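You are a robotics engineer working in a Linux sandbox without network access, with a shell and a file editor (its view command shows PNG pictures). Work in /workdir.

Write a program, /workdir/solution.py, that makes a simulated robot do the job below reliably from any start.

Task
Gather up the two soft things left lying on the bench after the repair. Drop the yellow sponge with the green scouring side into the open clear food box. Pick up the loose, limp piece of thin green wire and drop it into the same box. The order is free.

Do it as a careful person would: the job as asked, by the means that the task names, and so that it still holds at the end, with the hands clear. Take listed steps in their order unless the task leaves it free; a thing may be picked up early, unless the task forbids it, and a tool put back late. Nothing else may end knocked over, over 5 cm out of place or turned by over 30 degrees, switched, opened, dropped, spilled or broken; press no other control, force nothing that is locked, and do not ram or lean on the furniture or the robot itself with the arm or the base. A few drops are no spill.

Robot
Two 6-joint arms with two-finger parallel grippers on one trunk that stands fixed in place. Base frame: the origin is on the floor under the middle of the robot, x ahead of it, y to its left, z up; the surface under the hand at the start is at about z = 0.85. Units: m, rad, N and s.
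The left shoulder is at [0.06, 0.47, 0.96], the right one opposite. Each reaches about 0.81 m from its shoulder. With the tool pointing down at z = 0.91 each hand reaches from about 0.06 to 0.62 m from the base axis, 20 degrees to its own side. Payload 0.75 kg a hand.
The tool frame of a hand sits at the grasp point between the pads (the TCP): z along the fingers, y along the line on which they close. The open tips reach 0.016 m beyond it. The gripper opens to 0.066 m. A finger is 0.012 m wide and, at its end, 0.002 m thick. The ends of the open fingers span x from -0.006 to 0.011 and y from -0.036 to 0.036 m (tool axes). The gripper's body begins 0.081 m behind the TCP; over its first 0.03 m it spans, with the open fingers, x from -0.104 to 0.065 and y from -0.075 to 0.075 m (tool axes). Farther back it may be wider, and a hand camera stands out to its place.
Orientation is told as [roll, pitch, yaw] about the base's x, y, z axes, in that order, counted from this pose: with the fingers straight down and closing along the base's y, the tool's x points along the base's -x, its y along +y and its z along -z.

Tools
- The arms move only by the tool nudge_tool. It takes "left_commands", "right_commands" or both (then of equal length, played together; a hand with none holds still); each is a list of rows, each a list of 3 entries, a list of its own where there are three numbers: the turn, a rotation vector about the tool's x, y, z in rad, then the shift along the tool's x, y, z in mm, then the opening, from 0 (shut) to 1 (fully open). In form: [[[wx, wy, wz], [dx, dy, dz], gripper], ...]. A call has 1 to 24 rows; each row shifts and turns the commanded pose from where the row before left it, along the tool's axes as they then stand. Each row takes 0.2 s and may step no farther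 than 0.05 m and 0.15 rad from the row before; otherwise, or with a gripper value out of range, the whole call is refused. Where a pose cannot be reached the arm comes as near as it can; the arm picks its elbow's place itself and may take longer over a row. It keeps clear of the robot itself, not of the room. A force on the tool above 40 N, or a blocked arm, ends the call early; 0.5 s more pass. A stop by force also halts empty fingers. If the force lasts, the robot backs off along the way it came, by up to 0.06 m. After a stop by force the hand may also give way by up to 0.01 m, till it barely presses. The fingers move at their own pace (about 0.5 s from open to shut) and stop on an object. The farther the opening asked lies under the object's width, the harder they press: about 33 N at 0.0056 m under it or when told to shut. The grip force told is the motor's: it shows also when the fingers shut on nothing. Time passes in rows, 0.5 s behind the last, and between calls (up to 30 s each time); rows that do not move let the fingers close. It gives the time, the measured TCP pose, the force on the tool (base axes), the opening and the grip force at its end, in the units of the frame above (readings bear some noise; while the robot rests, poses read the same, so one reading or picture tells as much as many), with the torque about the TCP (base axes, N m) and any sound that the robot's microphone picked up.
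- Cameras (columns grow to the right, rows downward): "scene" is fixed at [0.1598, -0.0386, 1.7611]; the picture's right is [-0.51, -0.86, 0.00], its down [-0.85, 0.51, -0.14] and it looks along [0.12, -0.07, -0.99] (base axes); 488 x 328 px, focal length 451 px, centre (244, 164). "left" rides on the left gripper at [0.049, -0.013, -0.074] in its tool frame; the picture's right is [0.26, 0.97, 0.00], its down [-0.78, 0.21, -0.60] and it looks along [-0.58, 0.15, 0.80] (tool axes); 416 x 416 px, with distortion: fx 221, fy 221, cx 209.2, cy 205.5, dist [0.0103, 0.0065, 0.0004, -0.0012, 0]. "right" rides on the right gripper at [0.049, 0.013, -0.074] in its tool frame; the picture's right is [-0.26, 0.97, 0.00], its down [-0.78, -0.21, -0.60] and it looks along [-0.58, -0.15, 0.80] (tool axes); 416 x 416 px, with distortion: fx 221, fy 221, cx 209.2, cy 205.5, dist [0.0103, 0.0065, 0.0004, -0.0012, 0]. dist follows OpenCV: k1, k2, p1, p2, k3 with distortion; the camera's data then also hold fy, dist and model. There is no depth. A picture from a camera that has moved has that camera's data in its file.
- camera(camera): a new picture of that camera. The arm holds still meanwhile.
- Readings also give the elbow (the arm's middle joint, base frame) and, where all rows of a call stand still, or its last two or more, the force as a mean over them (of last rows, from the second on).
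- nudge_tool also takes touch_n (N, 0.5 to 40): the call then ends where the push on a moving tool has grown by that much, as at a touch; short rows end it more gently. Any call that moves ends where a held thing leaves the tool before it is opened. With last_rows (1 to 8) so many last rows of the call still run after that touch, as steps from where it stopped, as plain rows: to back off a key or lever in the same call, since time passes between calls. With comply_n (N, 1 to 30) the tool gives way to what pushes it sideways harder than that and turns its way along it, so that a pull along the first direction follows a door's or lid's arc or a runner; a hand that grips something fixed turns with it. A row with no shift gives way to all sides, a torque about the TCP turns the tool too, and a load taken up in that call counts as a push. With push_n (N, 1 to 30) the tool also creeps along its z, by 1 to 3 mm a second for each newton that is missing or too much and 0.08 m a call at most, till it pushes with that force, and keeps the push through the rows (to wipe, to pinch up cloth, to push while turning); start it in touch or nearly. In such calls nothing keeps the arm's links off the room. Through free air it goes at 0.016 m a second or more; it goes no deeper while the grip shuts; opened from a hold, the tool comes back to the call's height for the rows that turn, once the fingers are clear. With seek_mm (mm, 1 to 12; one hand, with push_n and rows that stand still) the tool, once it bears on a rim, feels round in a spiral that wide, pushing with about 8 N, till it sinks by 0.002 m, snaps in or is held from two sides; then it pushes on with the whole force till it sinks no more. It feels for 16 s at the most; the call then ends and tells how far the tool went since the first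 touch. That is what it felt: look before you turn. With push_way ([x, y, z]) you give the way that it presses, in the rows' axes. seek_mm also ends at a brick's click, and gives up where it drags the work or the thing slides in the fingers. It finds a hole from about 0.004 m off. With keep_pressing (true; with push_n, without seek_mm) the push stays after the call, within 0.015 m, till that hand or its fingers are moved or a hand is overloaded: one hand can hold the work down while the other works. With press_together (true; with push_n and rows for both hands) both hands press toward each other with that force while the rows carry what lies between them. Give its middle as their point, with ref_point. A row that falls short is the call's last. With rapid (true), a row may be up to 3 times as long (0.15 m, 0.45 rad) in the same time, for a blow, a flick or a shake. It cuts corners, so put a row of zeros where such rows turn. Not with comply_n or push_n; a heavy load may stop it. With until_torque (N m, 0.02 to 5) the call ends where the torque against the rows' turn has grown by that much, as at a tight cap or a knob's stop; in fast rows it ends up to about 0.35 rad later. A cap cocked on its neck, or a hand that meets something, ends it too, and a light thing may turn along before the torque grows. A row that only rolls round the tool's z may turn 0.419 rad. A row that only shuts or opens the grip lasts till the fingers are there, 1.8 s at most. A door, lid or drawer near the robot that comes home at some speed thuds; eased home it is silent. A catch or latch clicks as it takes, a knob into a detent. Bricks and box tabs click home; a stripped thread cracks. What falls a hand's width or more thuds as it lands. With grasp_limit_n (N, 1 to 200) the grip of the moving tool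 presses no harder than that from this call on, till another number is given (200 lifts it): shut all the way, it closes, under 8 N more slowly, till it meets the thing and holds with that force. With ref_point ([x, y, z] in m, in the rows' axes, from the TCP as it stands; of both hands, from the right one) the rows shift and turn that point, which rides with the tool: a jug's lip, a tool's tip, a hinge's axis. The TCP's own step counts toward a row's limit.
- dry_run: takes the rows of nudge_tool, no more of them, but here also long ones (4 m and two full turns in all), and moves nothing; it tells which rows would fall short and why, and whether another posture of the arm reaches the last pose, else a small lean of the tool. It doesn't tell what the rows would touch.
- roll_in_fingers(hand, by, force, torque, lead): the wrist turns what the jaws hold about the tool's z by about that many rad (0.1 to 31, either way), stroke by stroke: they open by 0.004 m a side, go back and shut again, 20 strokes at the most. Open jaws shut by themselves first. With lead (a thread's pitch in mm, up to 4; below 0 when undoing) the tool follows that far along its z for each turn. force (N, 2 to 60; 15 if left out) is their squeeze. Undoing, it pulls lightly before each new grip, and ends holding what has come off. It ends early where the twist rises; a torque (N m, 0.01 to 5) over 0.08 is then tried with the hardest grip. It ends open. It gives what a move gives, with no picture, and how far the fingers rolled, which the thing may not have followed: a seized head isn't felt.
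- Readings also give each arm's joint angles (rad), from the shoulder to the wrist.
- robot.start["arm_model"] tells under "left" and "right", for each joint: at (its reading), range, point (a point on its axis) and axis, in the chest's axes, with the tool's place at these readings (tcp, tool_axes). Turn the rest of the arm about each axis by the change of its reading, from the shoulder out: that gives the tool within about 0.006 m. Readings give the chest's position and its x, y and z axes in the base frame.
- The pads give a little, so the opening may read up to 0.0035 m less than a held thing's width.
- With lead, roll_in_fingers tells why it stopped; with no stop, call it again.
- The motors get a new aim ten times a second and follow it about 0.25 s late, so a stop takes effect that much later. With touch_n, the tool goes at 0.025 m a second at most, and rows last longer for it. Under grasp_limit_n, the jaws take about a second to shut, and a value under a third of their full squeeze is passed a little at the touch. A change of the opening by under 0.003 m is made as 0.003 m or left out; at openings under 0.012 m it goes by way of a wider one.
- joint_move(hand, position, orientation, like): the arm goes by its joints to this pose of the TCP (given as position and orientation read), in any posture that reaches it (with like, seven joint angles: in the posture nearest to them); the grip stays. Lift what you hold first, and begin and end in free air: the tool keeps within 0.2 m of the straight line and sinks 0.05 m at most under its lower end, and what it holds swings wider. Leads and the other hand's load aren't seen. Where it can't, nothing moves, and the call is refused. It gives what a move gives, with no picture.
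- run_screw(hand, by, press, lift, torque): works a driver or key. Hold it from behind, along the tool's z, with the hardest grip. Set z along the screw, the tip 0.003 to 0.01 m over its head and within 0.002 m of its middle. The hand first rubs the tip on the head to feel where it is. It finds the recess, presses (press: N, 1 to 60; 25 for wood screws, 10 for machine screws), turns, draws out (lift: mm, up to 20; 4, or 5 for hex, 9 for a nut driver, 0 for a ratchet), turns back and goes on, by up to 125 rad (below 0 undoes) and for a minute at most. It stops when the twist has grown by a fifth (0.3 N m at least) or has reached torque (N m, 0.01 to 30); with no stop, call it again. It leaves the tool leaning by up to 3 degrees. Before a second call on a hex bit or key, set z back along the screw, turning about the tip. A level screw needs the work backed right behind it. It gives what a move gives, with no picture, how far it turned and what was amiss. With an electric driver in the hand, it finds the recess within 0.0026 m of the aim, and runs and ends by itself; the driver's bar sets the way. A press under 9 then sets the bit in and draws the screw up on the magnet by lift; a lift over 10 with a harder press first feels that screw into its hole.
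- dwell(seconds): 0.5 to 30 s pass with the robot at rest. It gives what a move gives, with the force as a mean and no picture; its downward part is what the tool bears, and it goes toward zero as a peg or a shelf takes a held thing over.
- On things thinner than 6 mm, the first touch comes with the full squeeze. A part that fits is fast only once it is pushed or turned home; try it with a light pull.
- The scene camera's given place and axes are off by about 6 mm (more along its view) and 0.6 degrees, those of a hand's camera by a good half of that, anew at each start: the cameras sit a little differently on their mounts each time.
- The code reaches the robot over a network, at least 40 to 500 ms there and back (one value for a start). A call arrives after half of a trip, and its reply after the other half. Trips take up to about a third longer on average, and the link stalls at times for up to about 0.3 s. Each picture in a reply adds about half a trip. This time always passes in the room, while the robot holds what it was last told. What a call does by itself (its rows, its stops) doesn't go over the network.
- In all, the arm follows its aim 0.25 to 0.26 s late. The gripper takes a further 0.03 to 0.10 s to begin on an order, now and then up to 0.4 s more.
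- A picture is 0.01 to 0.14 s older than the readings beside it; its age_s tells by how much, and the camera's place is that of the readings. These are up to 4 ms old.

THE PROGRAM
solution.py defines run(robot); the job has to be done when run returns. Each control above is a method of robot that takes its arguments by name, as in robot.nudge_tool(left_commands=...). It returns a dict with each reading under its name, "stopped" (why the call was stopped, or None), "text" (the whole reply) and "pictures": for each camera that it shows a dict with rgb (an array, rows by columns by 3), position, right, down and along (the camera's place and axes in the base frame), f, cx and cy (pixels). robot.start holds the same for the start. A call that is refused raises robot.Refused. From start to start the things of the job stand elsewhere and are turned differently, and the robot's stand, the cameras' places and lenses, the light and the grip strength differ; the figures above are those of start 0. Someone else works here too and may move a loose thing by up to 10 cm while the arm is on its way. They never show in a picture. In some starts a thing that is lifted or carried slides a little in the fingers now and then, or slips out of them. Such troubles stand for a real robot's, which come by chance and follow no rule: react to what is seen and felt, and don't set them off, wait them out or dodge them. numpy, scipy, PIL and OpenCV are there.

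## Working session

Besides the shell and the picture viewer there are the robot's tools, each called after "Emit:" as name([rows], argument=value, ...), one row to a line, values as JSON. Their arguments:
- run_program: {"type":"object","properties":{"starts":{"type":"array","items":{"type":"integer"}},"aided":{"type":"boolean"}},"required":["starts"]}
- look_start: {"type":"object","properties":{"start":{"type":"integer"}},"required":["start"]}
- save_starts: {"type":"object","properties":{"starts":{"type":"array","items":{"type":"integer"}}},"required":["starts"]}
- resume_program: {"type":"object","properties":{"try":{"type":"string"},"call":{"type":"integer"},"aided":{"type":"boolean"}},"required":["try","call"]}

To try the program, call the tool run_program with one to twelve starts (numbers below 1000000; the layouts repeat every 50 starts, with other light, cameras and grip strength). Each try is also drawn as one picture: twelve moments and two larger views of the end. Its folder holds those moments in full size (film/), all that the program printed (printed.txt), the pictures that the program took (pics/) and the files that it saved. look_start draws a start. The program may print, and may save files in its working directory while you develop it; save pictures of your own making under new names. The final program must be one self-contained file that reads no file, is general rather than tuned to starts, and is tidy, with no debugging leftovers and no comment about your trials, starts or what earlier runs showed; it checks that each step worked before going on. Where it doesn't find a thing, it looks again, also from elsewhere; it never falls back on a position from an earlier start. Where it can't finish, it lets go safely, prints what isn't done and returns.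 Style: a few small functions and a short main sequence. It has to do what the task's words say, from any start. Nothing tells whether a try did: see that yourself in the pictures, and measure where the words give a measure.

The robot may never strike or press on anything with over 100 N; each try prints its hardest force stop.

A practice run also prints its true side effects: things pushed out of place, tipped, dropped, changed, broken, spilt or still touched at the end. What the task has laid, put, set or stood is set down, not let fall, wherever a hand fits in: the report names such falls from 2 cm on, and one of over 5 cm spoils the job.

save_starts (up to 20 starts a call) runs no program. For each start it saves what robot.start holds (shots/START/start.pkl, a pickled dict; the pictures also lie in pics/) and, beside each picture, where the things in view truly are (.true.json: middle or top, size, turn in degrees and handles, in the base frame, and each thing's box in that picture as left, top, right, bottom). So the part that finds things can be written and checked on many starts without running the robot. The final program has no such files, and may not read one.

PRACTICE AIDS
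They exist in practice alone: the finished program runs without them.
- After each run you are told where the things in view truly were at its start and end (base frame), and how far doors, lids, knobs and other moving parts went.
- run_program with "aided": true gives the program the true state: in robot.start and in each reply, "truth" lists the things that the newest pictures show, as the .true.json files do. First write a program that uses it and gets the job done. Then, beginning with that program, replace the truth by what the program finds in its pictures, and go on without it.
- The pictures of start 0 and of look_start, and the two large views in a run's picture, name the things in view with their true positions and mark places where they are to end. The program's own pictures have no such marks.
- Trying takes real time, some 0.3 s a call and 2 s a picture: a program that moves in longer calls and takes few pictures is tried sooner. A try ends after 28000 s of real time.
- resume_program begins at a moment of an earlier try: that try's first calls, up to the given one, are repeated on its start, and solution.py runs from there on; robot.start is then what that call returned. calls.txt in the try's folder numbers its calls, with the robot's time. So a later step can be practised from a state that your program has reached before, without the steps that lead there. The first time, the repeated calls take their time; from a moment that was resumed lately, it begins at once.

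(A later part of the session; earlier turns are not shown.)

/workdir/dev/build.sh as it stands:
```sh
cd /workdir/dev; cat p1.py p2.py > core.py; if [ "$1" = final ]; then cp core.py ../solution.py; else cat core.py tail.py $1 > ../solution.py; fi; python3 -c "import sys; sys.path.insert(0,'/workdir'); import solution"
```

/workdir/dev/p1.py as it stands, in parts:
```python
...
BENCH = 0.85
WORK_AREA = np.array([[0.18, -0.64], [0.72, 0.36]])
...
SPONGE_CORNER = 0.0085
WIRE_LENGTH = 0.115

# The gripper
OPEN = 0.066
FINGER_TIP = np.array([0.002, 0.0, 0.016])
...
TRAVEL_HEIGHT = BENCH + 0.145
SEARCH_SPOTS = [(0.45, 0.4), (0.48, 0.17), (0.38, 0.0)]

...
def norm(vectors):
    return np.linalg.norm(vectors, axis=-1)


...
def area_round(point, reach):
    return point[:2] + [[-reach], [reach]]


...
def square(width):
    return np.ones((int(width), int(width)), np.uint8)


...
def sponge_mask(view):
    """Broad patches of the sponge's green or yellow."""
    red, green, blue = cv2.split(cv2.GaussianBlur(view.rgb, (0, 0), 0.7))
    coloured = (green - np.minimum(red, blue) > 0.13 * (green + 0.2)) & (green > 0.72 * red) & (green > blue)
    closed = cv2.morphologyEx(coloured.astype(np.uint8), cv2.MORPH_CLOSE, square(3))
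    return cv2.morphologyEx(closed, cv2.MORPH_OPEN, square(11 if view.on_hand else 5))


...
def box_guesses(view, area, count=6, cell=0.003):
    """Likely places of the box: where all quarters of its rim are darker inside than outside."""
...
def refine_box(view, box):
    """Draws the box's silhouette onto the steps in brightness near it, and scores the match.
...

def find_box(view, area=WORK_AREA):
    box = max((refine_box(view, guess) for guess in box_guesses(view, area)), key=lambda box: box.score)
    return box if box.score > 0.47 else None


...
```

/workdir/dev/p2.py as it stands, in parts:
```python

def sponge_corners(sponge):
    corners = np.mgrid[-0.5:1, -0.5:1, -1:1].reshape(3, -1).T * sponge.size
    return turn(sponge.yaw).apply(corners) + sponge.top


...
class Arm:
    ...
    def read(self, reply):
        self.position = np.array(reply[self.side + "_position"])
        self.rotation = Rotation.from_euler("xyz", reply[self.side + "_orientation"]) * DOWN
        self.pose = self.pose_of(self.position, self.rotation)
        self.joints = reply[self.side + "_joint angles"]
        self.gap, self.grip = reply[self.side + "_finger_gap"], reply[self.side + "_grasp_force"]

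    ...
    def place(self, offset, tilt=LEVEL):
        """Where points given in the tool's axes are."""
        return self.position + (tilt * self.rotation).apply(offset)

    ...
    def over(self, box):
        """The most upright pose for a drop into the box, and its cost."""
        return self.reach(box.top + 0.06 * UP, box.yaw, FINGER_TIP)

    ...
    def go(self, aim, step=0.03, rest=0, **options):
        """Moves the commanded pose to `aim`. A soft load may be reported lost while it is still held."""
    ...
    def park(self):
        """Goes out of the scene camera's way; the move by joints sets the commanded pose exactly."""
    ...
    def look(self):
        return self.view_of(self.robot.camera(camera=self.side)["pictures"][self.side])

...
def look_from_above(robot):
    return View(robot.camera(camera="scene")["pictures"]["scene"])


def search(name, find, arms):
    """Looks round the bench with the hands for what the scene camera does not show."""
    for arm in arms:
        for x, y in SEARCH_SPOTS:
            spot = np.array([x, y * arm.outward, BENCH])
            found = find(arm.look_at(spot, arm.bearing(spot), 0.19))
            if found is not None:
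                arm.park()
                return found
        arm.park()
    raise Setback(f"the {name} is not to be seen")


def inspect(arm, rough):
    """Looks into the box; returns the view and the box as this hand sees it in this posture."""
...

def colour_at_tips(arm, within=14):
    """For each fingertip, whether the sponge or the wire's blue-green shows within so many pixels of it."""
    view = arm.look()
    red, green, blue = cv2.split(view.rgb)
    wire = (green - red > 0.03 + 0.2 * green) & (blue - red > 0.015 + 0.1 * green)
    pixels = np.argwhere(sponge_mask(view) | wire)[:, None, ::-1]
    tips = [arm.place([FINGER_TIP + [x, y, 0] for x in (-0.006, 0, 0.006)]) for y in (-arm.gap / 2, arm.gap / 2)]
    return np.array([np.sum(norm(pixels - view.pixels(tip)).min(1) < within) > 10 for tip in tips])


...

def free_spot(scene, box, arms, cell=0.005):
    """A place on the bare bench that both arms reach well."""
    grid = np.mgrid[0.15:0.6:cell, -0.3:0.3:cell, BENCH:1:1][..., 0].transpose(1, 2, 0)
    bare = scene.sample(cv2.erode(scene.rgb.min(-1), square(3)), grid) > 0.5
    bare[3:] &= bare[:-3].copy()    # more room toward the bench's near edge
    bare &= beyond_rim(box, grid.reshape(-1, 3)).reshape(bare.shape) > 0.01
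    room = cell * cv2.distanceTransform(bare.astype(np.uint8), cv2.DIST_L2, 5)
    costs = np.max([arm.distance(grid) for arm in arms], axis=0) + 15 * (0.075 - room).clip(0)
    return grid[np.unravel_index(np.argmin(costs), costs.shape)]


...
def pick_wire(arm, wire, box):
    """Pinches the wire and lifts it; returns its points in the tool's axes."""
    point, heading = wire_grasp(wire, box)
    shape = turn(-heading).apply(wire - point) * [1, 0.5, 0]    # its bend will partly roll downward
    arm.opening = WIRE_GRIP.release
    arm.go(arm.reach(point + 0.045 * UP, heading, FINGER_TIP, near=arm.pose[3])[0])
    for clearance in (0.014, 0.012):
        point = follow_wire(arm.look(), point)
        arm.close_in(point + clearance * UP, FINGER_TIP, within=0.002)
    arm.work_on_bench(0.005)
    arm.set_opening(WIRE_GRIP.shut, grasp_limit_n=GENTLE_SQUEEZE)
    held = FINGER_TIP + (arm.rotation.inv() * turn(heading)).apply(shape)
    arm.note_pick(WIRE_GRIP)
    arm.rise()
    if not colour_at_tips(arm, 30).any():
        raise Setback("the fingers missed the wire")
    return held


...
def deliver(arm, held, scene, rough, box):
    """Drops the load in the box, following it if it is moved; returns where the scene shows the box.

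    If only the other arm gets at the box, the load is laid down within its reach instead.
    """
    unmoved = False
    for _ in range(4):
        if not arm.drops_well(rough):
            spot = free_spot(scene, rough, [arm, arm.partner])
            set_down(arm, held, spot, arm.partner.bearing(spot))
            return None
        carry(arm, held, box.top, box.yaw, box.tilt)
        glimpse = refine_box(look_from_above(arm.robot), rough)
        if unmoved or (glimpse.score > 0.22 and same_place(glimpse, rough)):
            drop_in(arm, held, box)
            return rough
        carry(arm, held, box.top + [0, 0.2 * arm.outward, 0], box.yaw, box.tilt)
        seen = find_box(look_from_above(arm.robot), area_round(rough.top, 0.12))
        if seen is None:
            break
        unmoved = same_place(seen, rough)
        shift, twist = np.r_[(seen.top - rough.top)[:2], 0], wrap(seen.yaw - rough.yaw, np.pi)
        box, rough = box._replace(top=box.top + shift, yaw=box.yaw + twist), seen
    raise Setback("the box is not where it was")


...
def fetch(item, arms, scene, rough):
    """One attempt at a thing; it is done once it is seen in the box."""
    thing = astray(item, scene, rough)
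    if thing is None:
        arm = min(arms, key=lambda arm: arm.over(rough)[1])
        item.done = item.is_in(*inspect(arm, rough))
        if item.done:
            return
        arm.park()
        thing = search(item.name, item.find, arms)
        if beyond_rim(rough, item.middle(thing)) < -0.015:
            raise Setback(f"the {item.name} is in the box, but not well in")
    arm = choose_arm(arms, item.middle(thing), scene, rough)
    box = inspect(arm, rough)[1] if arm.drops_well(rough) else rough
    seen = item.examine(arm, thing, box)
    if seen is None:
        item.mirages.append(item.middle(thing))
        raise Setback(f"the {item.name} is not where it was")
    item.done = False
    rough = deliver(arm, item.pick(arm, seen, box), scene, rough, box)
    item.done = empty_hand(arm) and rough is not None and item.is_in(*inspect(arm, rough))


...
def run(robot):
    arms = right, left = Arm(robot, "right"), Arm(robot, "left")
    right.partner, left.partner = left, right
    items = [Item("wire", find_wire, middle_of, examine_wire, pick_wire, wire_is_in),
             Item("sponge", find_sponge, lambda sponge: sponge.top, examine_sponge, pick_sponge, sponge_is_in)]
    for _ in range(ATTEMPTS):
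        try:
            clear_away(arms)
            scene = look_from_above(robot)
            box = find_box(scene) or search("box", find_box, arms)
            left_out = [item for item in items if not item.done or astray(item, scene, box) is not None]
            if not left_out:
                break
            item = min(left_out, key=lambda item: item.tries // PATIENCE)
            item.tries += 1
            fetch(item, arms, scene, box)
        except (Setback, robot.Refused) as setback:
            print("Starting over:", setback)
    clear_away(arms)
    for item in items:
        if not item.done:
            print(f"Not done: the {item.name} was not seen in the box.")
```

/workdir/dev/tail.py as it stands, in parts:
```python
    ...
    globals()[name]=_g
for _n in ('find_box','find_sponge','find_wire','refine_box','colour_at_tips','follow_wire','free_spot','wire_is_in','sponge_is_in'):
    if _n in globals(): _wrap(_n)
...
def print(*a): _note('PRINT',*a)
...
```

```bash
cd /workdir/dev; cp p1.py p1_047.py; cp p2.py p2_047.py; cp ../solution.py solution_047.py; python3 - <<'E'
def sub(s,a,b):
    assert s.count(a)==1,(s.count(a),a)
    return s.replace(a,b)
s=open('p1.py').read()
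s=sub(s,"""WIRE_LENGTH = 0.115
""","""WIRE_LENGTH = 0.115
CLEAR, FAINT = 0.47, 0.22               # scores of the box's outline
""")
s=sub(s,"SEARCH_SPOTS = [(0.45, 0.4), (0.48, 0.17), (0.38, 0.0)]","SEARCH_SPOTS = [(0.35, 0.45), (0.35, 0.35), (0.45, 0.2), (0.35, 0.2), (0.26, 0.2)]")
s=sub(s,"""def find_box(view, area=WORK_AREA):
    box = max((refine_box(view, guess) for guess in box_guesses(view, area)), key=lambda box: box.score)
    return box if box.score > 0.47 else None
""","""def find_box(view, area=WORK_AREA, least_score=CLEAR):
    box = max((refine_box(view, guess) for guess in box_guesses(view, area)), key=lambda box: box.score)
    return box if box.score > least_score else None
""")
s=sub(s,"""def sponge_corners(sponge):""","""def wire_mask(view):
    \"\"\"The wire's blue-green, as a hand camera shows it.\"\"\"
    red, green, blue = cv2.split(view.rgb)
    return ((green - red > 0.03 + 0.2 * green) & (blue - red > 0.015 + 0.1 * green)).astype(np.uint8)


def lifted_wire_mask(view):
    \"\"\"The wire where it looks thicker than it would down on the bench.\"\"\"
    return cv2.morphologyEx(wire_mask(view), cv2.MORPH_OPEN, square(3))


def load_mask(view):
    return sponge_mask(view) | wire_mask(view)


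def sponge_corners(sponge):""")
open('p1.py','w').write(s)

s=open('p2.py').read()
s=sub(s,"""    \"\"\"Looks round the bench with the hands for what the scene camera does not show.\"\"\"
    for arm in arms:
        for x, y in SEARCH_SPOTS:
            spot = np.array([x, y * arm.outward, BENCH])
""","""    \"\"\"Looks round the bench with the hands, from slightly different places each time.\"\"\"
    for arm in arms:
        for x, y in SEARCH_SPOTS + np.random.uniform(-0.04, 0.04, 2):
            spot = np.array([x, y * arm.outward, BENCH])
""")
s=sub(s,s[s.index("def colour_at_tips("):s.index("def free_spot(")],'''def arm_for(box, arms):
    return min(arms, key=lambda arm: arm.over(box)[1])


def locate_box(scene, arms):
    """The box as the scene shows it. A hand has to confirm a faint one, else the hands search."""
    box = find_box(scene, least_score=FAINT)
    if box and box.score < CLEAR:
        arm = arm_for(box, arms)
        try:
            inspect(arm, box)
        except Setback:
            box = None
        arm.park()
    return box or search("box", find_box, arms)


def at_tips(arm, mask_of, within=14):
    """For each fingertip, whether the mask shows within so many pixels of it."""
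    view = arm.look()
    pixels = np.argwhere(mask_of(view))[:, None, ::-1]
    tips = [arm.place([FINGER_TIP + [x, y, 0] for x in (-0.006, 0, 0.006)]) for y in (-arm.gap / 2, arm.gap / 2)]
    return np.array([np.sum(norm(pixels - view.pixels(tip)).min(1) < within) > 10 for tip in tips])


def load_clings(arm):
    """Whether something stays at a fingertip while the hand swings forward."""
    tips, aim = at_tips(arm, load_mask), arm.aim
    if tips.any():
        arm.go(aim - [0, 0, 0, 0, 0, 0.35], 0.02)
        tips &= at_tips(arm, load_mask)
        arm.go(aim, 0.02)
    return tips.any()


''')
s=sub(s,"if not colour_at_tips(arm, 30).any():","if not at_tips(arm, lifted_wire_mask, 40).any():")
s=sub(s,"""    unmoved = False
""","""    unmoved = refine_box(scene, rough).score < FAINT    # what the scene does not show is taken on trust
""")
s=sub(s,"glimpse.score > 0.22 and","glimpse.score > FAINT and")
s=sub(s,"seen = find_box(look_from_above(arm.robot), area_round(rough.top, 0.12))","seen = find_box(look_from_above(arm.robot), area_round(rough.top, 0.12), min(CLEAR, 0.8 * rough.score))")
s=sub(s,"""        arm = min(arms, key=lambda arm: arm.over(rough)[1])
""","""        arm = arm_for(rough, arms)
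""")
s=sub(s,"""box = find_box(scene) or search("box", find_box, arms)""","box = locate_box(scene, arms)")
open('p2.py','w').write(s)
s=open('tail.py').read().replace("'colour_at_tips'","'at_tips'")
open('tail.py','w').write(s)
E
diff p2_047.py p2.py | head -120; cat summ.py; awk 'length>118' p1.py p2.py
```

```text
import sys,glob,re,numpy as np
for d in sorted(glob.glob(f'/workdir/runs/{sys.argv[1]}*'),key=lambda d:(d.split('/')[-1][:3],int(d.split('start')[-1]))):
    try: L=open(d+'/notes.txt').read().split('\n')
    except Exception: print(d,'no notes'); continue
    ev=[]; T={}; t=''
    for l in L:
        m=re.match(r'\d+ t([\d.]+) ',l)
        if m: t=m.group(1)
        m=re.match(r'\s+TRUE (\w+ ?\w*) \(([^)]*)\)(.*)',l)
        if m: T[m.group(1).strip()]=(np.array(eval(m.group(2))),m.group(3).split())
        if l.startswith('PRINT'): ev.append(f'[{t}] '+l[6:].replace('Starting over: ','')[:70])
        if 'Traceback' in l: ev.append('CRASH '+[x for x in L if x][-1][:100])
        if 'PIC' in l and 'edge_caught' in l: ev.append('e')
        if 'PIC' in l and 'deliver' in l: ev.append('g')
        if 'work_on_bench<empty' in l: ev.append(f'[{t}] strip')
        if 'return_to_pick' in l: ev.append('back')
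        if 'PIC' in l and 'search' in l: ev.append('s')
        if 'set_opening<set_down' in l: ev.append(f'[{t}] relay')
        if re.match(r'\s+(wire|sponge)_is_in True',l): ev.append(l.split()[0][0].upper()+'in')
        if 'thud' in l: ev.append('thud')
    out=''
    if len(T)==3:
        b,x=T['food box']; a=np.radians(float(x[0])); Rm=np.array([[np.cos(a),np.sin(a),0],[-np.sin(a),np.cos(a),0],[0,0,1]])
        out=' '.join(f"{k[0]}{np.round(Rm@(T[k][0]-[b[0],b[1],.85])*1000).astype(int).tolist()}" for k in ('green wire','sponge'))
    print(d.split('/')[-1],f't={t}',out,'|',' '.join(ev))Traceback (most recent call last):
  File "<stdin>", line 17, in <module>
  File "<stdin>", line 2, in sub
AssertionError: (0, 'def sponge_corners(sponge):')
```

```bash
cd /workdir/dev; tail -30 p1.py; echo ======; head -20 p2.py; cmp p1.py p1_047.py
```

```text
def wire_strands(view):
    """Pixels of each thin green line on a bright ground, the most telling first."""
    scale = 3 if view.on_hand else 1
    rgb = cv2.GaussianBlur(view.rgb, (0, 0), 0.7) if view.on_hand else view.rgb
    ground = cv2.morphologyEx(rgb, cv2.MORPH_CLOSE, square(5 * scale))
    ridge = 1 - rgb[..., 0] / ground[..., 0].clip(0.01)
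    tint = cv2.GaussianBlur(rgb[..., 1] - rgb[..., 0], (0, 0), 0.7)
    tint -= cv2.blur(cv2.morphologyEx(cv2.blur(tint, (3, 3)), cv2.MORPH_OPEN, square(15)), (5, 5)).clip(-0.05)
    line = (ridge > 0.12) & (tint > 0.013 * scale) & (ground.min(-1) > 0.45)
    line &= cv2.dilate(sponge_mask(view), square(5)) == 0
    clutter = (view.rgb.max(-1) < 0.42) | (rgb[..., 0] - rgb[..., 1] > 0.15)
    count, labels = cv2.connectedComponents(cv2.dilate(line.astype(np.uint8), square(7)))
    strands = []
    for label in np.flatnonzero(np.bincount(labels[line], minlength=count) >= 10):
        strand, border = line & (labels == label), ~line & (labels == label)
        if clutter[border].mean() < 0.12 and np.median(tint[strand]) > 0.02 * scale:
            strands.append(strand)
    strands.sort(key=lambda strand: -(ridge * (tint - 0.02 * scale))[strand].sum())
    return [np.argwhere(strand)[:, ::-1] for strand in strands]


def find_wire(view, area=WORK_AREA):
    """Points along the wire on the bench, or None."""
    for pixels in wire_strands(view):
        points = view.on_plane(pixels, BENCH)
        span = norm(np.ptp(points, axis=0))
        if lies_in(area, middle_of(points)) and 0.35 * WIRE_LENGTH < span < 1.6 * WIRE_LENGTH:
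            return points[np.unique(np.round(points / 0.002), axis=0, return_index=True)[1]]
    return None
======


def sponge_corners(sponge):
    corners = np.mgrid[-0.5:1, -0.5:1, -1:1].reshape(3, -1).T * sponge.size
    return turn(sponge.yaw).apply(corners) + sponge.top


def beyond_rim(box, points):
    return outside(local(box, points), BOX_SIZE, BOX_CORNER)


def sponge_is_in(view, box):
    sponge = find_sponge(view)
    if sponge is None:
        return False
    middle = view.pivot + (box.tilt * sponge.tilt.inv()).apply(sponge_corners(sponge).mean(0) - view.pivot)
    return beyond_rim(box, middle) < -0.018 and middle[2] < box.top[2] - 0.008


def wire_is_in(view, box):
```

```bash
cd /workdir/dev; python3 - <<'E'
def sub(s,a,b):
    assert s.count(a)==1,(s.count(a),a)
    return s.replace(a,b)
s=open('p1.py').read()
s=sub(s,"""WIRE_LENGTH = 0.115
""","""WIRE_LENGTH = 0.115
CLEAR, FAINT = 0.47, 0.22               # scores of the box's outline
""")
s=sub(s,"SEARCH_SPOTS = [(0.45, 0.4), (0.48, 0.17), (0.38, 0.0)]","SEARCH_SPOTS = np.array([[0.35, 0.45], [0.35, 0.35], [0.45, 0.2], [0.35, 0.2], [0.26, 0.2]])")
s=sub(s,"""def find_box(view, area=WORK_AREA):
    box = max((refine_box(view, guess) for guess in box_guesses(view, area)), key=lambda box: box.score)
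    return box if box.score > 0.47 else None
""","""def find_box(view, area=WORK_AREA, least_score=CLEAR):
    box = max((refine_box(view, guess) for guess in box_guesses(view, area)), key=lambda box: box.score)
    return box if box.score > least_score else None
""")
s=sub(s,"""def wire_strands(view):""","""def wire_mask(view):
    \"\"\"The wire's blue-green, as a hand camera shows it.\"\"\"
    red, green, blue = cv2.split(view.rgb)
    return ((green - red > 0.03 + 0.2 * green) & (blue - red > 0.015 + 0.1 * green)).astype(np.uint8)


def lifted_wire_mask(view):
    \"\"\"The wire where it looks thicker than it would down on the bench.\"\"\"
    return cv2.morphologyEx(wire_mask(view), cv2.MORPH_OPEN, square(3))


def load_mask(view):
    return sponge_mask(view) | wire_mask(view)


def wire_strands(view):""")
p1=s

s=open('p2.py').read()
s=sub(s,"""    \"\"\"Looks round the bench with the hands for what the scene camera does not show.\"\"\"
    for arm in arms:
        for x, y in SEARCH_SPOTS:
            spot = np.array([x, y * arm.outward, BENCH])
""","""    \"\"\"Looks round the bench with the hands, from slightly different places each time.\"\"\"
    for arm in arms:
        for x, y in SEARCH_SPOTS + np.random.uniform(-0.04, 0.04, 2):
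            spot = np.array([x, y * arm.outward, BENCH])
""")
s=sub(s,s[s.index("def colour_at_tips("):s.index("def free_spot(")],'''def arm_for(box, arms):
    return min(arms, key=lambda arm: arm.over(box)[1])


def locate_box(scene, arms):
    """The box as the scene shows it. A hand has to confirm a faint one, else the hands search."""
    box = find_box(scene, least_score=FAINT)
    if box and box.score < CLEAR:
        arm = arm_for(box, arms)
        try:
            inspect(arm, box)
        except Setback:
            box = None
        arm.park()
    return box or search("box", find_box, arms)


def at_tips(arm, mask_of, within=14):
    """For each fingertip, whether the mask shows within so many pixels of it."""
    view = arm.look()
    pixels = np.argwhere(mask_of(view))[:, None, ::-1]
    tips = [arm.place([FINGER_TIP + [x, y, 0] for x in (-0.006, 0, 0.006)]) for y in (-arm.gap / 2, arm.gap / 2)]
    return np.array([np.sum(norm(pixels - view.pixels(tip)).min(1) < within) > 10 for tip in tips])


def load_clings(arm):
    """Whether something stays at a fingertip while the hand swings forward."""
    tips, aim = at_tips(arm, load_mask), arm.aim
    if tips.any():
        arm.go(aim - [0, 0, 0, 0, 0, 0.35], 0.02)
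        tips &= at_tips(arm, load_mask)
        arm.go(aim, 0.02)
    return tips.any()


''')
s=sub(s,"if not colour_at_tips(arm, 30).any():","if not at_tips(arm, lifted_wire_mask, 40).any():")
s=sub(s,"""    unmoved = False
""","""    unmoved = refine_box(scene, rough).score < FAINT    # what the scene does not show is taken on trust
""")
s=sub(s,"glimpse.score > 0.22 and","glimpse.score > FAINT and")
s=sub(s,"seen = find_box(look_from_above(arm.robot), area_round(rough.top, 0.12))","seen = find_box(look_from_above(arm.robot), area_round(rough.top, 0.12), min(CLEAR, 0.8 * rough.score))")
s=sub(s,"""        arm = min(arms, key=lambda arm: arm.over(rough)[1])
""","""        arm = arm_for(rough, arms)
""")
s=sub(s,"""box = find_box(scene) or search("box", find_box, arms)""","box = locate_box(scene, arms)")
open('p1.py','w').write(p1)
open('p2.py','w').write(s)
s=open('tail.py').read().replace("'colour_at_tips'","'at_tips'")
open('tail.py','w').write(s)
E
awk 'length>118' p1.py p2.py; ls x*.py; cat x7.py
```

```text
x1.py
x2.py
x3.py
x4.py
x5.py
x6.py
x7.py
xh.py
VARIANTS={'P':(0.0014,{}),'Q':(0,dict(grasp_limit_n=7))}
ORDER='PQPQP'*4
_LIM=[{}]
def _wob(self,*openings):
    self.go(self.aim, rest=8, push_n=3, grasp_limit_n=200)
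    if len(openings)==1:
        self.set_opening(0.005, rest=5, push_n=3); _G.append(f"{self.gap*1000:.1f}/{self.grip:.0f}")
        self.set_opening(_LIM[0][0], **_LIM[0][1])
    else:
      for opening in openings:
        self.set_opening(opening, rest=5, push_n=3)
    _G.append(f"{self.gap*1000:.1f}/{self.grip:.1f}")
    self.aim = np.r_[self.pose[:3] - 0.008 * UP, self.aim[3:]]
Arm.holds=lambda s:s.opening<0.01
def colour_at_tips(arm,w=0): return np.array([_wire()[0][2]>0.89])
_G=[]
Arm.work_on_bench=_wob
def _run(robot):
    arms=[Arm(robot,'right'),Arm(robot,'left')]; clear_away(arms); arm=arms[0]
    scene=look_from_above(robot); box,wire=find_box(scene),find_wire(scene); out=[]
    home,heading=wire_grasp(wire,box); errs=0
    try:
      for k,v in enumerate(ORDER):
        _LIM[0]=VARIANTS[v]; _G[:]=[]; i=robot.n
        try:
            if k: wire=np.r_[_wire()[0][:2],BENCH]+np.outer(np.linspace(-.004,.004,5),[np.cos(arm.pose[3]),np.sin(arm.pose[3]),0])
            held=pick_wire(arm,wire,box); lean=np.round(np.degrees(arm.pick_pose[4:])).astype(int)
            _G.append(f"{arm.gap*1000:.1f}/{arm.grip:.1f}")
            carry(arm, held, home+[-0.12,0.08,0.06], 2.0)
            carry(arm, held, home+[0,0,0.03], heading)
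            arm.close_in(home+0.025*UP, FINGER_TIP, within=0.006)
            _G.append(f"{arm.gap*1000:.1f}/{arm.grip:.1f}"); before=np.array(_wire()[0])
            arm.set_opening(arm.release_opening(), rest=2)
            arm.rise(); stuck=0; _G[-1]+=' LOST'*int(before[2]<0.858); throw=1000*norm((_wire()[0]-before)[:2])
            while _wire()[0][2]>0.885 and stuck<10:
                stuck+=1
                arm.return_to_pick(); arm.work_on_bench(0,0.028); arm.rise()
            out.append(f"{v} {i} {lean} {f'STUCK{stuck} ' if stuck else ''}{'>'.join(_G[:4])} throw {throw:.0f}")
            if stuck==10: break
        except Setback as e:
            out.append(f"{v} {i} {'MISS' if 'missed' in str(e) else 'ERR'} {'>'.join(_G)} "+str(e)[:90]); arm.set_opening(0.028); arm.rise(); errs+=1
            if errs>6: break
    finally:
      open('res.txt','w').write('\n'.join(out)+'\n'); _LOG[:]=_LOG[:200]
```

```bash
cd /workdir/dev; cat > x8.py <<'E'
_MODE=['']
_rb,_fw,_fs,_run0=refine_box,find_wire,find_sponge,_run
def refine_box(view,box):
    b=_rb(view,box)
    if not view.on_hand and _MODE[0]=='nobox': return b._replace(score=0)
    if not view.on_hand and _MODE[0]=='faint': return b._replace(score=0.45*b.score)
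    return b
def find_wire(view,*a): return None if not view.on_hand and _MODE[0]=='nowire' else _fw(view,*a)
def find_sponge(view,*a): return None if not view.on_hand and _MODE[0]=='nosponge' else _fs(view,*a)
def _run(robot):
    _MODE[0]=['nobox','faint','nowire','nosponge','nobox'][int(round(abs(robot.start['left_position'][0])*1e4))%5]
    print('MODE',_MODE[0])
    _run0(robot)
E
sh build.sh x8.py
```

```text
(no output)
```

Emit:
run_program(starts=[238,301,302,303,304,305,306,307,308,309,310,311], aided=true)

```text
start 238: the program ran to its end; ended at 197 s after 160 calls; force stops 0; side effects: none; picture: runs/048_start238/film.png
truly, at the start (base frame, m): sponge middle [0.47, -0.256, 0.866]; food box middle [0.362, 0.129, 0.88], turned 22.0 degrees; green wire middle [0.513, -0.118, 0.851]
truly, at the end (base frame, m): sponge middle [0.366, 0.131, 0.872]; food box middle [0.362, 0.129, 0.88], turned 22.0 degrees; green wire middle [0.364, 0.136, 0.855]; throttle slider middle [0.587, -0.492, 0.892], slid to -0.0 (shut 0.0, open 0.04); transmitter power switch middle [0.595, -0.538, 0.892], slid to 0.0 (shut 0.0, open 0.012); steering wheel middle [0.607, -0.6, 0.894], turned to 45.0 degrees (shut 0.0, open 90.0)
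truly, parts that move: throttle slider slides from 0 (shut) to 40 (open) mm: -0 at the start, -0 to -0 on the way, -0 at the end; transmitter power switch slides from 0 (shut) to 12 (open) mm: 0 at the start, 0 to 0 on the way, 0 at the end; steering wheel turns from 0 (shut) to 90 (open) degrees: 45 at the start, 45 to 45 on the way, 45 at the end; front left wheel turns from 0 (shut) to 360 (open) degrees: -0 at the start, -0 to -0 on the way, -0 at the end; suspension arm turns from 0 (shut) to 7 (open) degrees: -0 at the start, -0 to -0 on the way, -0 at the end; pickup wheel turns from 0 (shut) to 360 (open) degrees: -0 at the start, -0 to -0 on the way, -0 at the end; suspension arm turns from 0 (shut) to 7 (open) degrees: -0 at the start, -0 to -0 on the way, -0 at the end; steering knuckle turns from 0 (shut) to 16 (open) degrees: 0 at the start, 0 to 0 on the way, 0 at the end

start 301: the program ran to its end; ended at 235 s after 164 calls; force stops 0; side effects: none; picture: runs/048_start301/film.png
truly, at the start (base frame, m): sponge middle [0.394, -0.33, 0.866]; food box middle [0.381, -0.017, 0.88], turned 140.0 degrees; green wire middle [0.513, -0.218, 0.851]; front left wheel middle [0.687, -0.152, 0.88], turned to -0.0 degrees (shut 0.0, open 360.0)
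truly, at the end (base frame, m): sponge middle [0.379, -0.02, 0.872]; food box middle [0.378, -0.021, 0.88], turned 139.0 degrees; throttle slider middle [0.587, -0.592, 0.892], slid to -0.0 (shut 0.0, open 0.04); transmitter power switch middle [0.595, -0.638, 0.892], slid to 0.0 (shut 0.0, open 0.012); steering wheel middle [0.607, -0.7, 0.894], turned to 45.0 degrees (shut 0.0, open 90.0)
truly, parts that move: front left wheel turns from 0 (shut) to 360 (open) degrees: -0 at the start, -0 to -0 on the way, -0 at the end; throttle slider slides from 0 (shut) to 40 (open) mm: -0 at the start, -0 to -0 on the way, -0 at the end; transmitter power switch slides from 0 (shut) to 12 (open) mm: 0 at the start, 0 to 0 on the way, 0 at the end; steering wheel turns from 0 (shut) to 90 (open) degrees: 45 at the start, 45 to 45 on the way, 45 at the end; servo lead turns from 0 (shut) to 50 (open) degrees: -0 at the start, -0 to -0 on the way, -0 at the end; servo lead turns from 0 (shut) to 50 (open) degrees: 0 at the start, 0 to 0 on the way, 0 at the end; suspension arm turns from 0 (shut) to 7 (open) degrees: -0 at the start, -0 to -0 on the way, -0 at the end; steering knuckle turns from 0 (shut) to 16 (open) degrees: 0 at the start, 0 to 0 on the way, 0 at the end

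start 302: the program ran to its end; ended at 111 s after 82 calls; force stops 0; side effects: none; picture: runs/048_start302/film.png
truly, at the start (base frame, m): sponge middle [0.357, -0.137, 0.866]; food box middle [0.471, 0.025, 0.88], turned 52.0 degrees; green wire middle [0.563, -0.118, 0.851]
truly, at the end (base frame, m): sponge middle [0.477, 0.032, 0.872]; food box middle [0.471, 0.025, 0.88], turned 52.0 degrees; throttle slider middle [0.637, -0.492, 0.892], slid to -0.0 (shut 0.0, open 0.04)
truly, parts that move: front left wheel turns from 0 (shut) to 360 (open) degrees: -0 at the start, -0 to -0 on the way, -0 at the end; steering knuckle turns from 0 (shut) to 16 (open) degrees: 0 at the start, 0 to 0 on the way, 0 at the end; suspension arm turns from 0 (shut) to 7 (open) degrees: -0 at the start, -0 to -0 on the way, -0 at the end; servo lead turns from 0 (shut) to 50 (open) degrees: -0 at the start, -0 to -0 on the way, -0 at the end; servo lead turns from 0 (shut) to 50 (open) degrees: 0 at the start, 0 to 0 on the way, 0 at the end; suspension arm turns from 0 (shut) to 7 (open) degrees: -0 at the start, -0 to -0 on the way, -0 at the end; steering knuckle turns from 0 (shut) to 16 (open) degrees: 0 at the start, 0 to 0 on the way, 0 at the end; front right wheel turns from 0 (shut) to 360 (open) degrees: 0 at the start, 0 to 0 on the way, 0 at the end

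start 303: the program ran to its end; ended at 140 s after 90 calls; force stops 0; side effects: none; picture: runs/048_start303/film.png
truly, at the start (base frame, m): sponge middle [0.478, -0.358, 0.866]; food box middle [0.436, -0.038, 0.88], turned 5.0 degrees; green wire middle [0.513, -0.168, 0.851]
truly, at the end (base frame, m): sponge middle [0.437, -0.037, 0.872]; food box middle [0.436, -0.038, 0.88], turned 5.0 degrees; throttle slider middle [0.587, -0.542, 0.892], slid to -0.0 (shut 0.0, open 0.04); transmitter power switch middle [0.595, -0.588, 0.892], slid to 0.0 (shut 0.0, open 0.012); steering wheel middle [0.607, -0.65, 0.894], turned to 45.0 degrees (shut 0.0, open 90.0)
truly, parts that move: transmitter power switch slides from 0 (shut) to 12 (open) mm: 0 at the start, 0 to 0 on the way, 0 at the end; steering wheel turns from 0 (shut) to 90 (open) degrees: 45 at the start, 45 to 45 on the way, 45 at the end; front left wheel turns from 0 (shut) to 360 (open) degrees: -0 at the start, -0 to -0 on the way, -0 at the end; suspension arm turns from 0 (shut) to 7 (open) degrees: -0 at the start, -0 to -0 on the way, -0 at the end; servo lead turns from 0 (shut) to 50 (open) degrees: -0 at the start, -0 to -0 on the way, -0 at the end; suspension arm turns from 0 (shut) to 7 (open) degrees: -0 at the start, -0 to -0 on the way, -0 at the end; steering knuckle turns from 0 (shut) to 16 (open) degrees: 0 at the start, 0 to 0 on the way, 0 at the end; front right wheel turns from 0 (shut) to 360 (open) degrees: 0 at the start, 0 to 0 on the way, 0 at the end

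start 304: the program ran to its end; ended at 931 s after 520 calls; force stops 0; side effects: food box was pushed out of place; picture: runs/048_start304/film.png
truly, at the start (base frame, m): sponge middle [0.326, -0.251, 0.866]; food box middle [0.46, 0.059, 0.88], turned 150.0 degrees; green wire middle [0.513, -0.068, 0.851]
truly, at the end (base frame, m): sponge middle [0.433, 0.02, 0.887]; food box middle [0.433, 0.013, 0.88], turned -169.0 degrees; green wire middle [0.453, -0.001, 0.86]; transmitter power switch middle [0.595, -0.488, 0.892], slid to 0.0 (shut 0.0, open 0.012); throttle slider middle [0.587, -0.442, 0.892], slid to -0.0 (shut 0.0, open 0.04); steering wheel middle [0.607, -0.55, 0.894], turned to 45.0 degrees (shut 0.0, open 90.0); marker cone middle [0.605, -0.655, 0.871], turned -90.0 degrees
truly, parts that move: transmitter power switch slides from 0 (shut) to 12 (open) mm: 0 at the start, 0 to 0 on the way, 0 at the end; steering wheel turns from 0 (shut) to 90 (open) degrees: 45 at the start, 45 to 45 on the way, 45 at the end; front left wheel turns from 0 (shut) to 360 (open) degrees: -0 at the start, -0 to -0 on the way, -0 at the end; servo lead turns from 0 (shut) to 50 (open) degrees: -0 at the start, -0 to -0 on the way, -0 at the end; servo lead turns from 0 (shut) to 50 (open) degrees: 0 at the start, 0 to 0 on the way, 0 at the end; suspension arm turns from 0 (shut) to 7 (open) degrees: -0 at the start, -0 to -0 on the way, -0 at the end; suspension arm turns from 0 (shut) to 7 (open) degrees: -0 at the start, -0 to -0 on the way, -0 at the end; rear left wheel turns from 0 (shut) to 360 (open) degrees: -0 at the start, -0 to -0 on the way, -0 at the end

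start 305: the program ran to its end; ended at 145 s after 105 calls; force stops 0; side effects: none; picture: runs/048_start305/film.png
truly, at the start (base frame, m): sponge middle [0.426, -0.361, 0.866]; food box middle [0.385, -0.027, 0.88], turned -146.0 degrees; green wire middle [0.513, -0.218, 0.851]
truly, at the end (base frame, m): sponge middle [0.393, -0.023, 0.872]; food box middle [0.385, -0.027, 0.88], turned -146.0 degrees; throttle slider middle [0.587, -0.592, 0.892], slid to -0.0 (shut 0.0, open 0.04); used cable tie middle [0.581, 0.563, 0.852], turned -70.0 degrees; transmitter power switch middle [0.595, -0.638, 0.892], slid to 0.0 (shut 0.0, open 0.012); spare shock absorber middle [0.605, 0.637, 0.856], turned -78.0 degrees; steering wheel middle [0.607, -0.7, 0.894], turned to 45.0 degrees (shut 0.0, open 90.0)
truly, parts that move: throttle slider slides from 0 (shut) to 40 (open) mm: -0 at the start, -0 to -0 on the way, -0 at the end; transmitter power switch slides from 0 (shut) to 12 (open) mm: 0 at the start, 0 to 0 on the way, 0 at the end; front left wheel turns from 0 (shut) to 360 (open) degrees: -0 at the start, -0 to -0 on the way, -0 at the end; servo lead turns from 0 (shut) to 50 (open) degrees: 0 at the start, 0 to 0 on the way, 0 at the end; suspension arm turns from 0 (shut) to 7 (open) degrees: -0 at the start, -0 to -0 on the way, -0 at the end; steering knuckle turns from 0 (shut) to 16 (open) degrees: 0 at the start, 0 to 0 on the way, 0 at the end; front right wheel turns from 0 (shut) to 360 (open) degrees: 0 at the start, 0 to 0 on the way, 0 at the end; motor fan turns from 0 (shut) to 360 (open) degrees: -0 at the start, -0 to -0 on the way, -0 at the end

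start 306: the program ran to its end; ended at 118 s after 83 calls; force stops 0; side effects: none; picture: runs/048_start306/film.png
truly, at the start (base frame, m): sponge middle [0.486, -0.276, 0.866]; food box middle [0.427, 0.036, 0.88], turned -153.0 degrees; green wire middle [0.563, -0.168, 0.851]; steering wheel middle [0.657, -0.65, 0.894], turned to 45.0 degrees (shut 0.0, open 90.0); transmitter power switch middle [0.645, -0.588, 0.892], slid to 0.0 (shut 0.0, open 0.012); marker cone middle [0.615, -0.825, 0.871], turned -67.0 degrees; marker cone middle [0.655, -0.755, 0.871], turned -90.0 degrees; radio transmitter middle [0.696, -0.6, 0.893], turned -90.0 degrees; marker cone middle [0.665, -0.865, 0.871], turned -44.0 degrees
truly, at the end (base frame, m): sponge middle [0.43, 0.039, 0.872]; food box middle [0.427, 0.036, 0.88], turned -152.0 degrees; green wire middle [0.416, 0.039, 0.855]; throttle slider middle [0.637, -0.542, 0.892], slid to -0.0 (shut 0.0, open 0.04)
truly, parts that move: steering wheel turns from 0 (shut) to 90 (open) degrees: 45 at the start, 45 to 45 on the way, 45 at the end; transmitter power switch slides from 0 (shut) to 12 (open) mm: 0 at the start, 0 to 0 on the way, 0 at the end; front left wheel turns from 0 (shut) to 360 (open) degrees: -0 at the start, -0 to -0 on the way, -0 at the end; suspension arm turns from 0 (shut) to 7 (open) degrees: -0 at the start, -0 to -0 on the way, -0 at the end; pickup wheel turns from 0 (shut) to 360 (open) degrees: -0 at the start, -0 to -0 on the way, -0 at the end; steering knuckle turns from 0 (shut) to 16 (open) degrees: 0 at the start, 0 to 0 on the way, 0 at the end; front right wheel turns from 0 (shut) to 360 (open) degrees: 0 at the start, 0 to 0 on the way,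 0 at the end; throttle slider slides from 0 (shut) to 40 (open) mm: -0 at the start, -0 to -0 on the way, -0 at the end

start 307: the program ran to its end; ended at 147 s after 114 calls; force stops 0; side effects: none; picture: runs/048_start307/film.png
truly, at the start (base frame, m): sponge middle [0.471, -0.352, 0.866]; food box middle [0.443, -0.02, 0.88], turned 74.0 degrees; green wire middle [0.563, -0.218, 0.851]
truly, at the end (base frame, m): sponge middle [0.446, -0.011, 0.872]; food box middle [0.443, -0.02, 0.88], turned 74.0 degrees; green wire middle [0.425, -0.016, 0.855]
truly, parts that move: throttle slider slides from 0 (shut) to 40 (open) mm: -0 at the start, -0 to -0 on the way, -0 at the end; transmitter power switch slides from 0 (shut) to 12 (open) mm: 0 at the start, 0 to 0 on the way, 0 at the end; steering wheel turns from 0 (shut) to 90 (open) degrees: 45 at the start, 45 to 45 on the way, 45 at the end; rear left wheel turns from 0 (shut) to 360 (open) degrees: -0 at the start, -0 to -0 on the way, -0 at the end; checker test key slides from 0 (shut) to 2 (open) mm: -0 at the start, -0 to -0 on the way, -0 at the end; charger start key slides from 0 (shut) to 2 (open) mm: -0 at the start, -0 to -0 on the way, -0 at the end; front left wheel turns from 0 (shut) to 360 (open) degrees: -0 at the start, -0 to -0 on the way, -0 at the end; suspension arm turns from 0 (shut) to 7 (open) degrees: -0 at the start, -0 to -0 on the way, -0 at the end

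start 308: the program ran to its end; ended at 173 s after 115 calls; force stops 0; side effects: none; picture: runs/048_start308/film.png
truly, at the start (base frame, m): sponge middle [0.402, -0.213, 0.866]; food box middle [0.373, 0.035, 0.88], turned 124.0 degrees; green wire middle [0.513, -0.118, 0.851]
truly, at the end (base frame, m): sponge middle [0.368, 0.041, 0.872]; food box middle [0.373, 0.035, 0.88], turned 124.0 degrees; green wire middle [0.379, 0.026, 0.855]; throttle slider middle [0.587, -0.492, 0.892], slid to -0.0 (shut 0.0, open 0.04); transmitter power switch middle [0.595, -0.538, 0.892], slid to 0.0 (shut 0.0, open 0.012); steering wheel middle [0.607, -0.6, 0.894], turned to 45.0 degrees (shut 0.0, open 90.0)
truly, parts that move: steering wheel turns from 0 (shut) to 90 (open) degrees: 45 at the start, 45 to 45 on the way, 45 at the end; throttle slider slides from 0 (shut) to 40 (open) mm: -0 at the start, -0 to -0 on the way, -0 at the end; transmitter power switch slides from 0 (shut) to 12 (open) mm: 0 at the start, 0 to 0 on the way, 0 at the end; front left wheel turns from 0 (shut) to 360 (open) degrees: -0 at the start, -0 to -0 on the way, -0 at the end; servo lead turns from 0 (shut) to 50 (open) degrees: 0 at the start, 0 to 0 on the way, 0 at the end; suspension arm turns from 0 (shut) to 7 (open) degrees: -0 at the start, -0 to -0 on the way, -0 at the end; rear left wheel turns from 0 (shut) to 360 (open) degrees: -0 at the start, -0 to -0 on the way, -0 at the end; motor fan turns from 0 (shut) to 360 (open) degrees: -0 at the start, -0 to -0 on the way, -0 at the end

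start 309: the program ran to its end; ended at 238 s after 148 calls; force stops 0; side effects: none; picture: runs/048_start309/film.png
truly, at the start (base frame, m): sponge middle [0.421, -0.337, 0.866]; food box middle [0.381, 0.115, 0.88], turned -81.0 degrees; green wire middle [0.563, -0.118, 0.851]; throttle slider middle [0.637, -0.492, 0.892], slid to -0.0 (shut 0.0, open 0.04); transmitter power switch middle [0.645, -0.538, 0.892], slid to 0.0 (shut 0.0, open 0.012)
truly, at the end (base frame, m): sponge middle [0.383, 0.112, 0.873]; food box middle [0.381, 0.115, 0.88], turned -81.0 degrees; green wire middle [0.373, 0.12, 0.855]; throttle slider middle [0.637, -0.492, 0.892], slid to -0.0 (shut 0.0, open 0.04)
truly, parts that move: throttle slider slides from 0 (shut) to 40 (open) mm: -0 at the start, -0 to -0 on the way, -0 at the end; transmitter power switch slides from 0 (shut) to 12 (open) mm: 0 at the start, 0 to 0 on the way, 0 at the end; rear left wheel turns from 0 (shut) to 360 (open) degrees: -0 at the start, -0 to -0 on the way, -0 at the end; front left wheel turns from 0 (shut) to 360 (open) degrees: -0 at the start, -0 to -0 on the way, -0 at the end; servo lead turns from 0 (shut) to 50 (open) degrees: -0 at the start, -0 to -0 on the way, -0 at the end; servo lead turns from 0 (shut) to 50 (open) degrees: 0 at the start, 0 to 0 on the way, 0 at the end; suspension arm turns from 0 (shut) to 7 (open) degrees: -0 at the start, -0 to -0 on the way, -0 at the end; servo lead turns from 0 (shut) to 50 (open) degrees: -0 at the start, -0 to -0 on the way, -0 at the end

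start 310: the program ran to its end; ended at 263 s after 169 calls; force stops 0; side effects: none; picture: runs/048_start310/film.png
truly, at the start (base frame, m): sponge middle [0.368, -0.311, 0.866]; food box middle [0.375, 0.056, 0.88], turned 32.0 degrees; green wire middle [0.513, -0.118, 0.851]
truly, at the end (base frame, m): sponge middle [0.379, 0.06, 0.872]; food box middle [0.375, 0.056, 0.88], turned 32.0 degrees; throttle slider middle [0.587, -0.492, 0.892], slid to -0.0 (shut 0.0, open 0.04); transmitter power switch middle [0.595, -0.538, 0.892], slid to 0.0 (shut 0.0, open 0.012); steering wheel middle [0.607, -0.6, 0.894], turned to 45.0 degrees (shut 0.0, open 90.0)
truly, parts that move: throttle slider slides from 0 (shut) to 40 (open) mm: -0 at the start, -0 to -0 on the way, -0 at the end; transmitter power switch slides from 0 (shut) to 12 (open) mm: 0 at the start, 0 to 0 on the way, 0 at the end; steering wheel turns from 0 (shut) to 90 (open) degrees: 45 at the start, 45 to 45 on the way, 45 at the end; front left wheel turns from 0 (shut) to 360 (open) degrees: -0 at the start, -0 to -0 on the way, -0 at the end; servo lead turns from 0 (shut) to 50 (open) degrees: 0 at the start, 0 to 0 on the way, 0 at the end; suspension arm turns from 0 (shut) to 7 (open) degrees: -0 at the start, -0 to -0 on the way, -0 at the end; suspension arm turns from 0 (shut) to 7 (open) degrees: -0 at the start, -0 to -0 on the way, -0 at the end; rear left wheel turns from 0 (shut) to 360 (open) degrees: -0 at the start, -0 to -0 on the way, -0 at the end

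start 311: the program ran to its end; ended at 134 s after 103 calls; force stops 0; side effects: none; picture: runs/048_start311/film.png
truly, at the start (base frame, m): sponge middle [0.498, -0.34, 0.866]; food box middle [0.381, -0.115, 0.88], turned -89.0 degrees; green wire middle [0.513, -0.218, 0.851]; throttle slider middle [0.587, -0.592, 0.892], slid to -0.0 (shut 0.0, open 0.04); radio transmitter middle [0.646, -0.65, 0.893], turned -90.0 degrees; steering wheel middle [0.607, -0.7, 0.894], turned to 45.0 degrees (shut 0.0, open 90.0); rally car shell middle [0.752, -0.343, 0.89], turned -27.0 degrees; front left wheel middle [0.687, -0.152, 0.88], turned to -0.0 degrees (shut 0.0, open 360.0); battery pack middle [0.702, -0.627, 0.874], turned -90.0 degrees
truly, at the end (base frame, m): sponge middle [0.378, -0.116, 0.872]; food box middle [0.379, -0.116, 0.88], turned -89.0 degrees; throttle slider middle [0.587, -0.592, 0.892], slid to -0.0 (shut 0.0, open 0.04); transmitter power switch middle [0.595, -0.638, 0.892], slid to 0.0 (shut 0.0, open 0.012); steering wheel middle [0.607, -0.7, 0.894], turned to 45.0 degrees (shut 0.0, open 90.0)
truly, parts that move: throttle slider slides from 0 (shut) to 40 (open) mm: -0 at the start, -0 to -0 on the way, -0 at the end; steering wheel turns from 0 (shut) to 90 (open) degrees: 45 at the start, 45 to 45 on the way, 45 at the end; front left wheel turns from 0 (shut) to 360 (open) degrees: -0 at the start, -0 to -0 on the way, -0 at the end; transmitter power switch slides from 0 (shut) to 12 (open) mm: 0 at the start, 0 to 0 on the way, 0 at the end; servo lead turns from 0 (shut) to 50 (open) degrees: -0 at the start, -0 to -0 on the way, -0 at the end; servo lead turns from 0 (shut) to 50 (open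) degrees: 0 at the start, 0 to 0 on the way, 0 at the end; suspension arm turns from 0 (shut) to 7 (open) degrees: -0 at the start, -0 to -0 on the way, -0 at the end; suspension arm turns from 0 (shut) to 7 (open) degrees: -0 at the start, -0 to -0 on the way, -0 at the end
```

```bash
cd /workdir/dev; python3 summ.py 048; cat pics.py
```

```text
048_start238 t=196.5 g[4, 6, 5] s[4, 0, 22] | [] MODE nowire s s s [53.0] relay s s s s g Win e [145.5] relay e g Sin
048_start301 t=234.5 g[0, 12, 6] s[0, -1, 22] | [] MODE nobox s s s s s g back back [71.9] strip s s s s s g Win s s s s s e g Sin s s s s s
048_start302 t=110.3 g[2, 8, 5] s[9, 0, 22] | [] MODE nowire s s g Win e g Sin
048_start303 t=140.3 g[-9, 2, 5] s[1, 1, 22] | [] MODE faint g g g Win e g g g Sin
048_start304 t=929.8 g[-17, 18, 10] s[-1, -7, 37] | [] MODE nosponge [43.2] relay g Win s s e [158.8] relay s s s e g back back [256.2] strip s s s [302.3] the sponge is not where it was s s s s s s s s s s [358.7] the sponge is not where it was s s s s s s s s s s [418.9] the sponge is not where it was s s s [457.6] the sponge is not where it was s s s s s s s s s s [518.0] the sponge is not where it was s s s s s s s s s [577.3] the sponge is not where it was s s s [618.3] the sponge is not where it was s s s s s s s s s [703.6] the load has slipped out of the fingers s s s s [750.9] the sponge is not where it was s s s s [793.3] the sponge is not where it was s s s [832.2] the sponge is not where it was s s s s g Sin
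048_start305 t=145.0 g[10, -4, 5] s[-9, 1, 22] | [] MODE nobox s s s s s g Win s s s s e g Sin s s s s
048_start306 t=117.5 g[8, -8, 5] s[-4, -1, 22] | [] MODE nowire s s g Win e g Sin
048_start307 t=146.9 g[-1, 18, 5] s[9, 0, 22] | [] MODE nobox s [20.3] the box is not where it was s s s s g Win s s s s s e g Sin s s s s
048_start308 t=173.1 g[-11, 0, 5] s[8, 1, 22] | [] MODE nobox s s s s s g Win s s s s s s s s s e g Sin s s s s
048_start309 t=238.2 g[-6, -7, 5] s[3, 2, 23] | [] MODE nosponge [41.0] relay g Win s e [147.1] relay s s s g Sin
048_start310 t=263.0 g[-1, 6, 5] s[6, 1, 22] | [] MODE nobox s s s s s g Win s s s s s e g Sin s s s s s s s s s s [186.8] the wire is not where it was s s s s s [220.9] the wire is not where it was s s s s s s s s s s
048_start311 t=134.3 g[8, -7, 5] s[0, -1, 22] | [] MODE nobox s s s s g Win s s s s e g Sin s s s
import sys; from common import *
run=sys.argv[1]; log=pickle.load(open(glob.glob(f'/workdir/runs/{run}')[0]+'/log.pkl','rb'))
idx=[int(a) for a in sys.argv[2].split(',')] if len(sys.argv)>2 else range(len(log)); k=float(sys.argv[3]) if len(sys.argv)>3 else 0.6
ims=[label(cv2.resize(log[i]['pic']['rgb'],None,fx=k*416/log[i]['pic']['rgb'].shape[1],fy=k*416/log[i]['pic']['rgb'].shape[1],interpolation=cv2.INTER_AREA),f"{i} {log[i]['who'][:12]}") for i in idx]
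save('a.png',grid(ims,min(len(ims),int(1500/416/k))))
```

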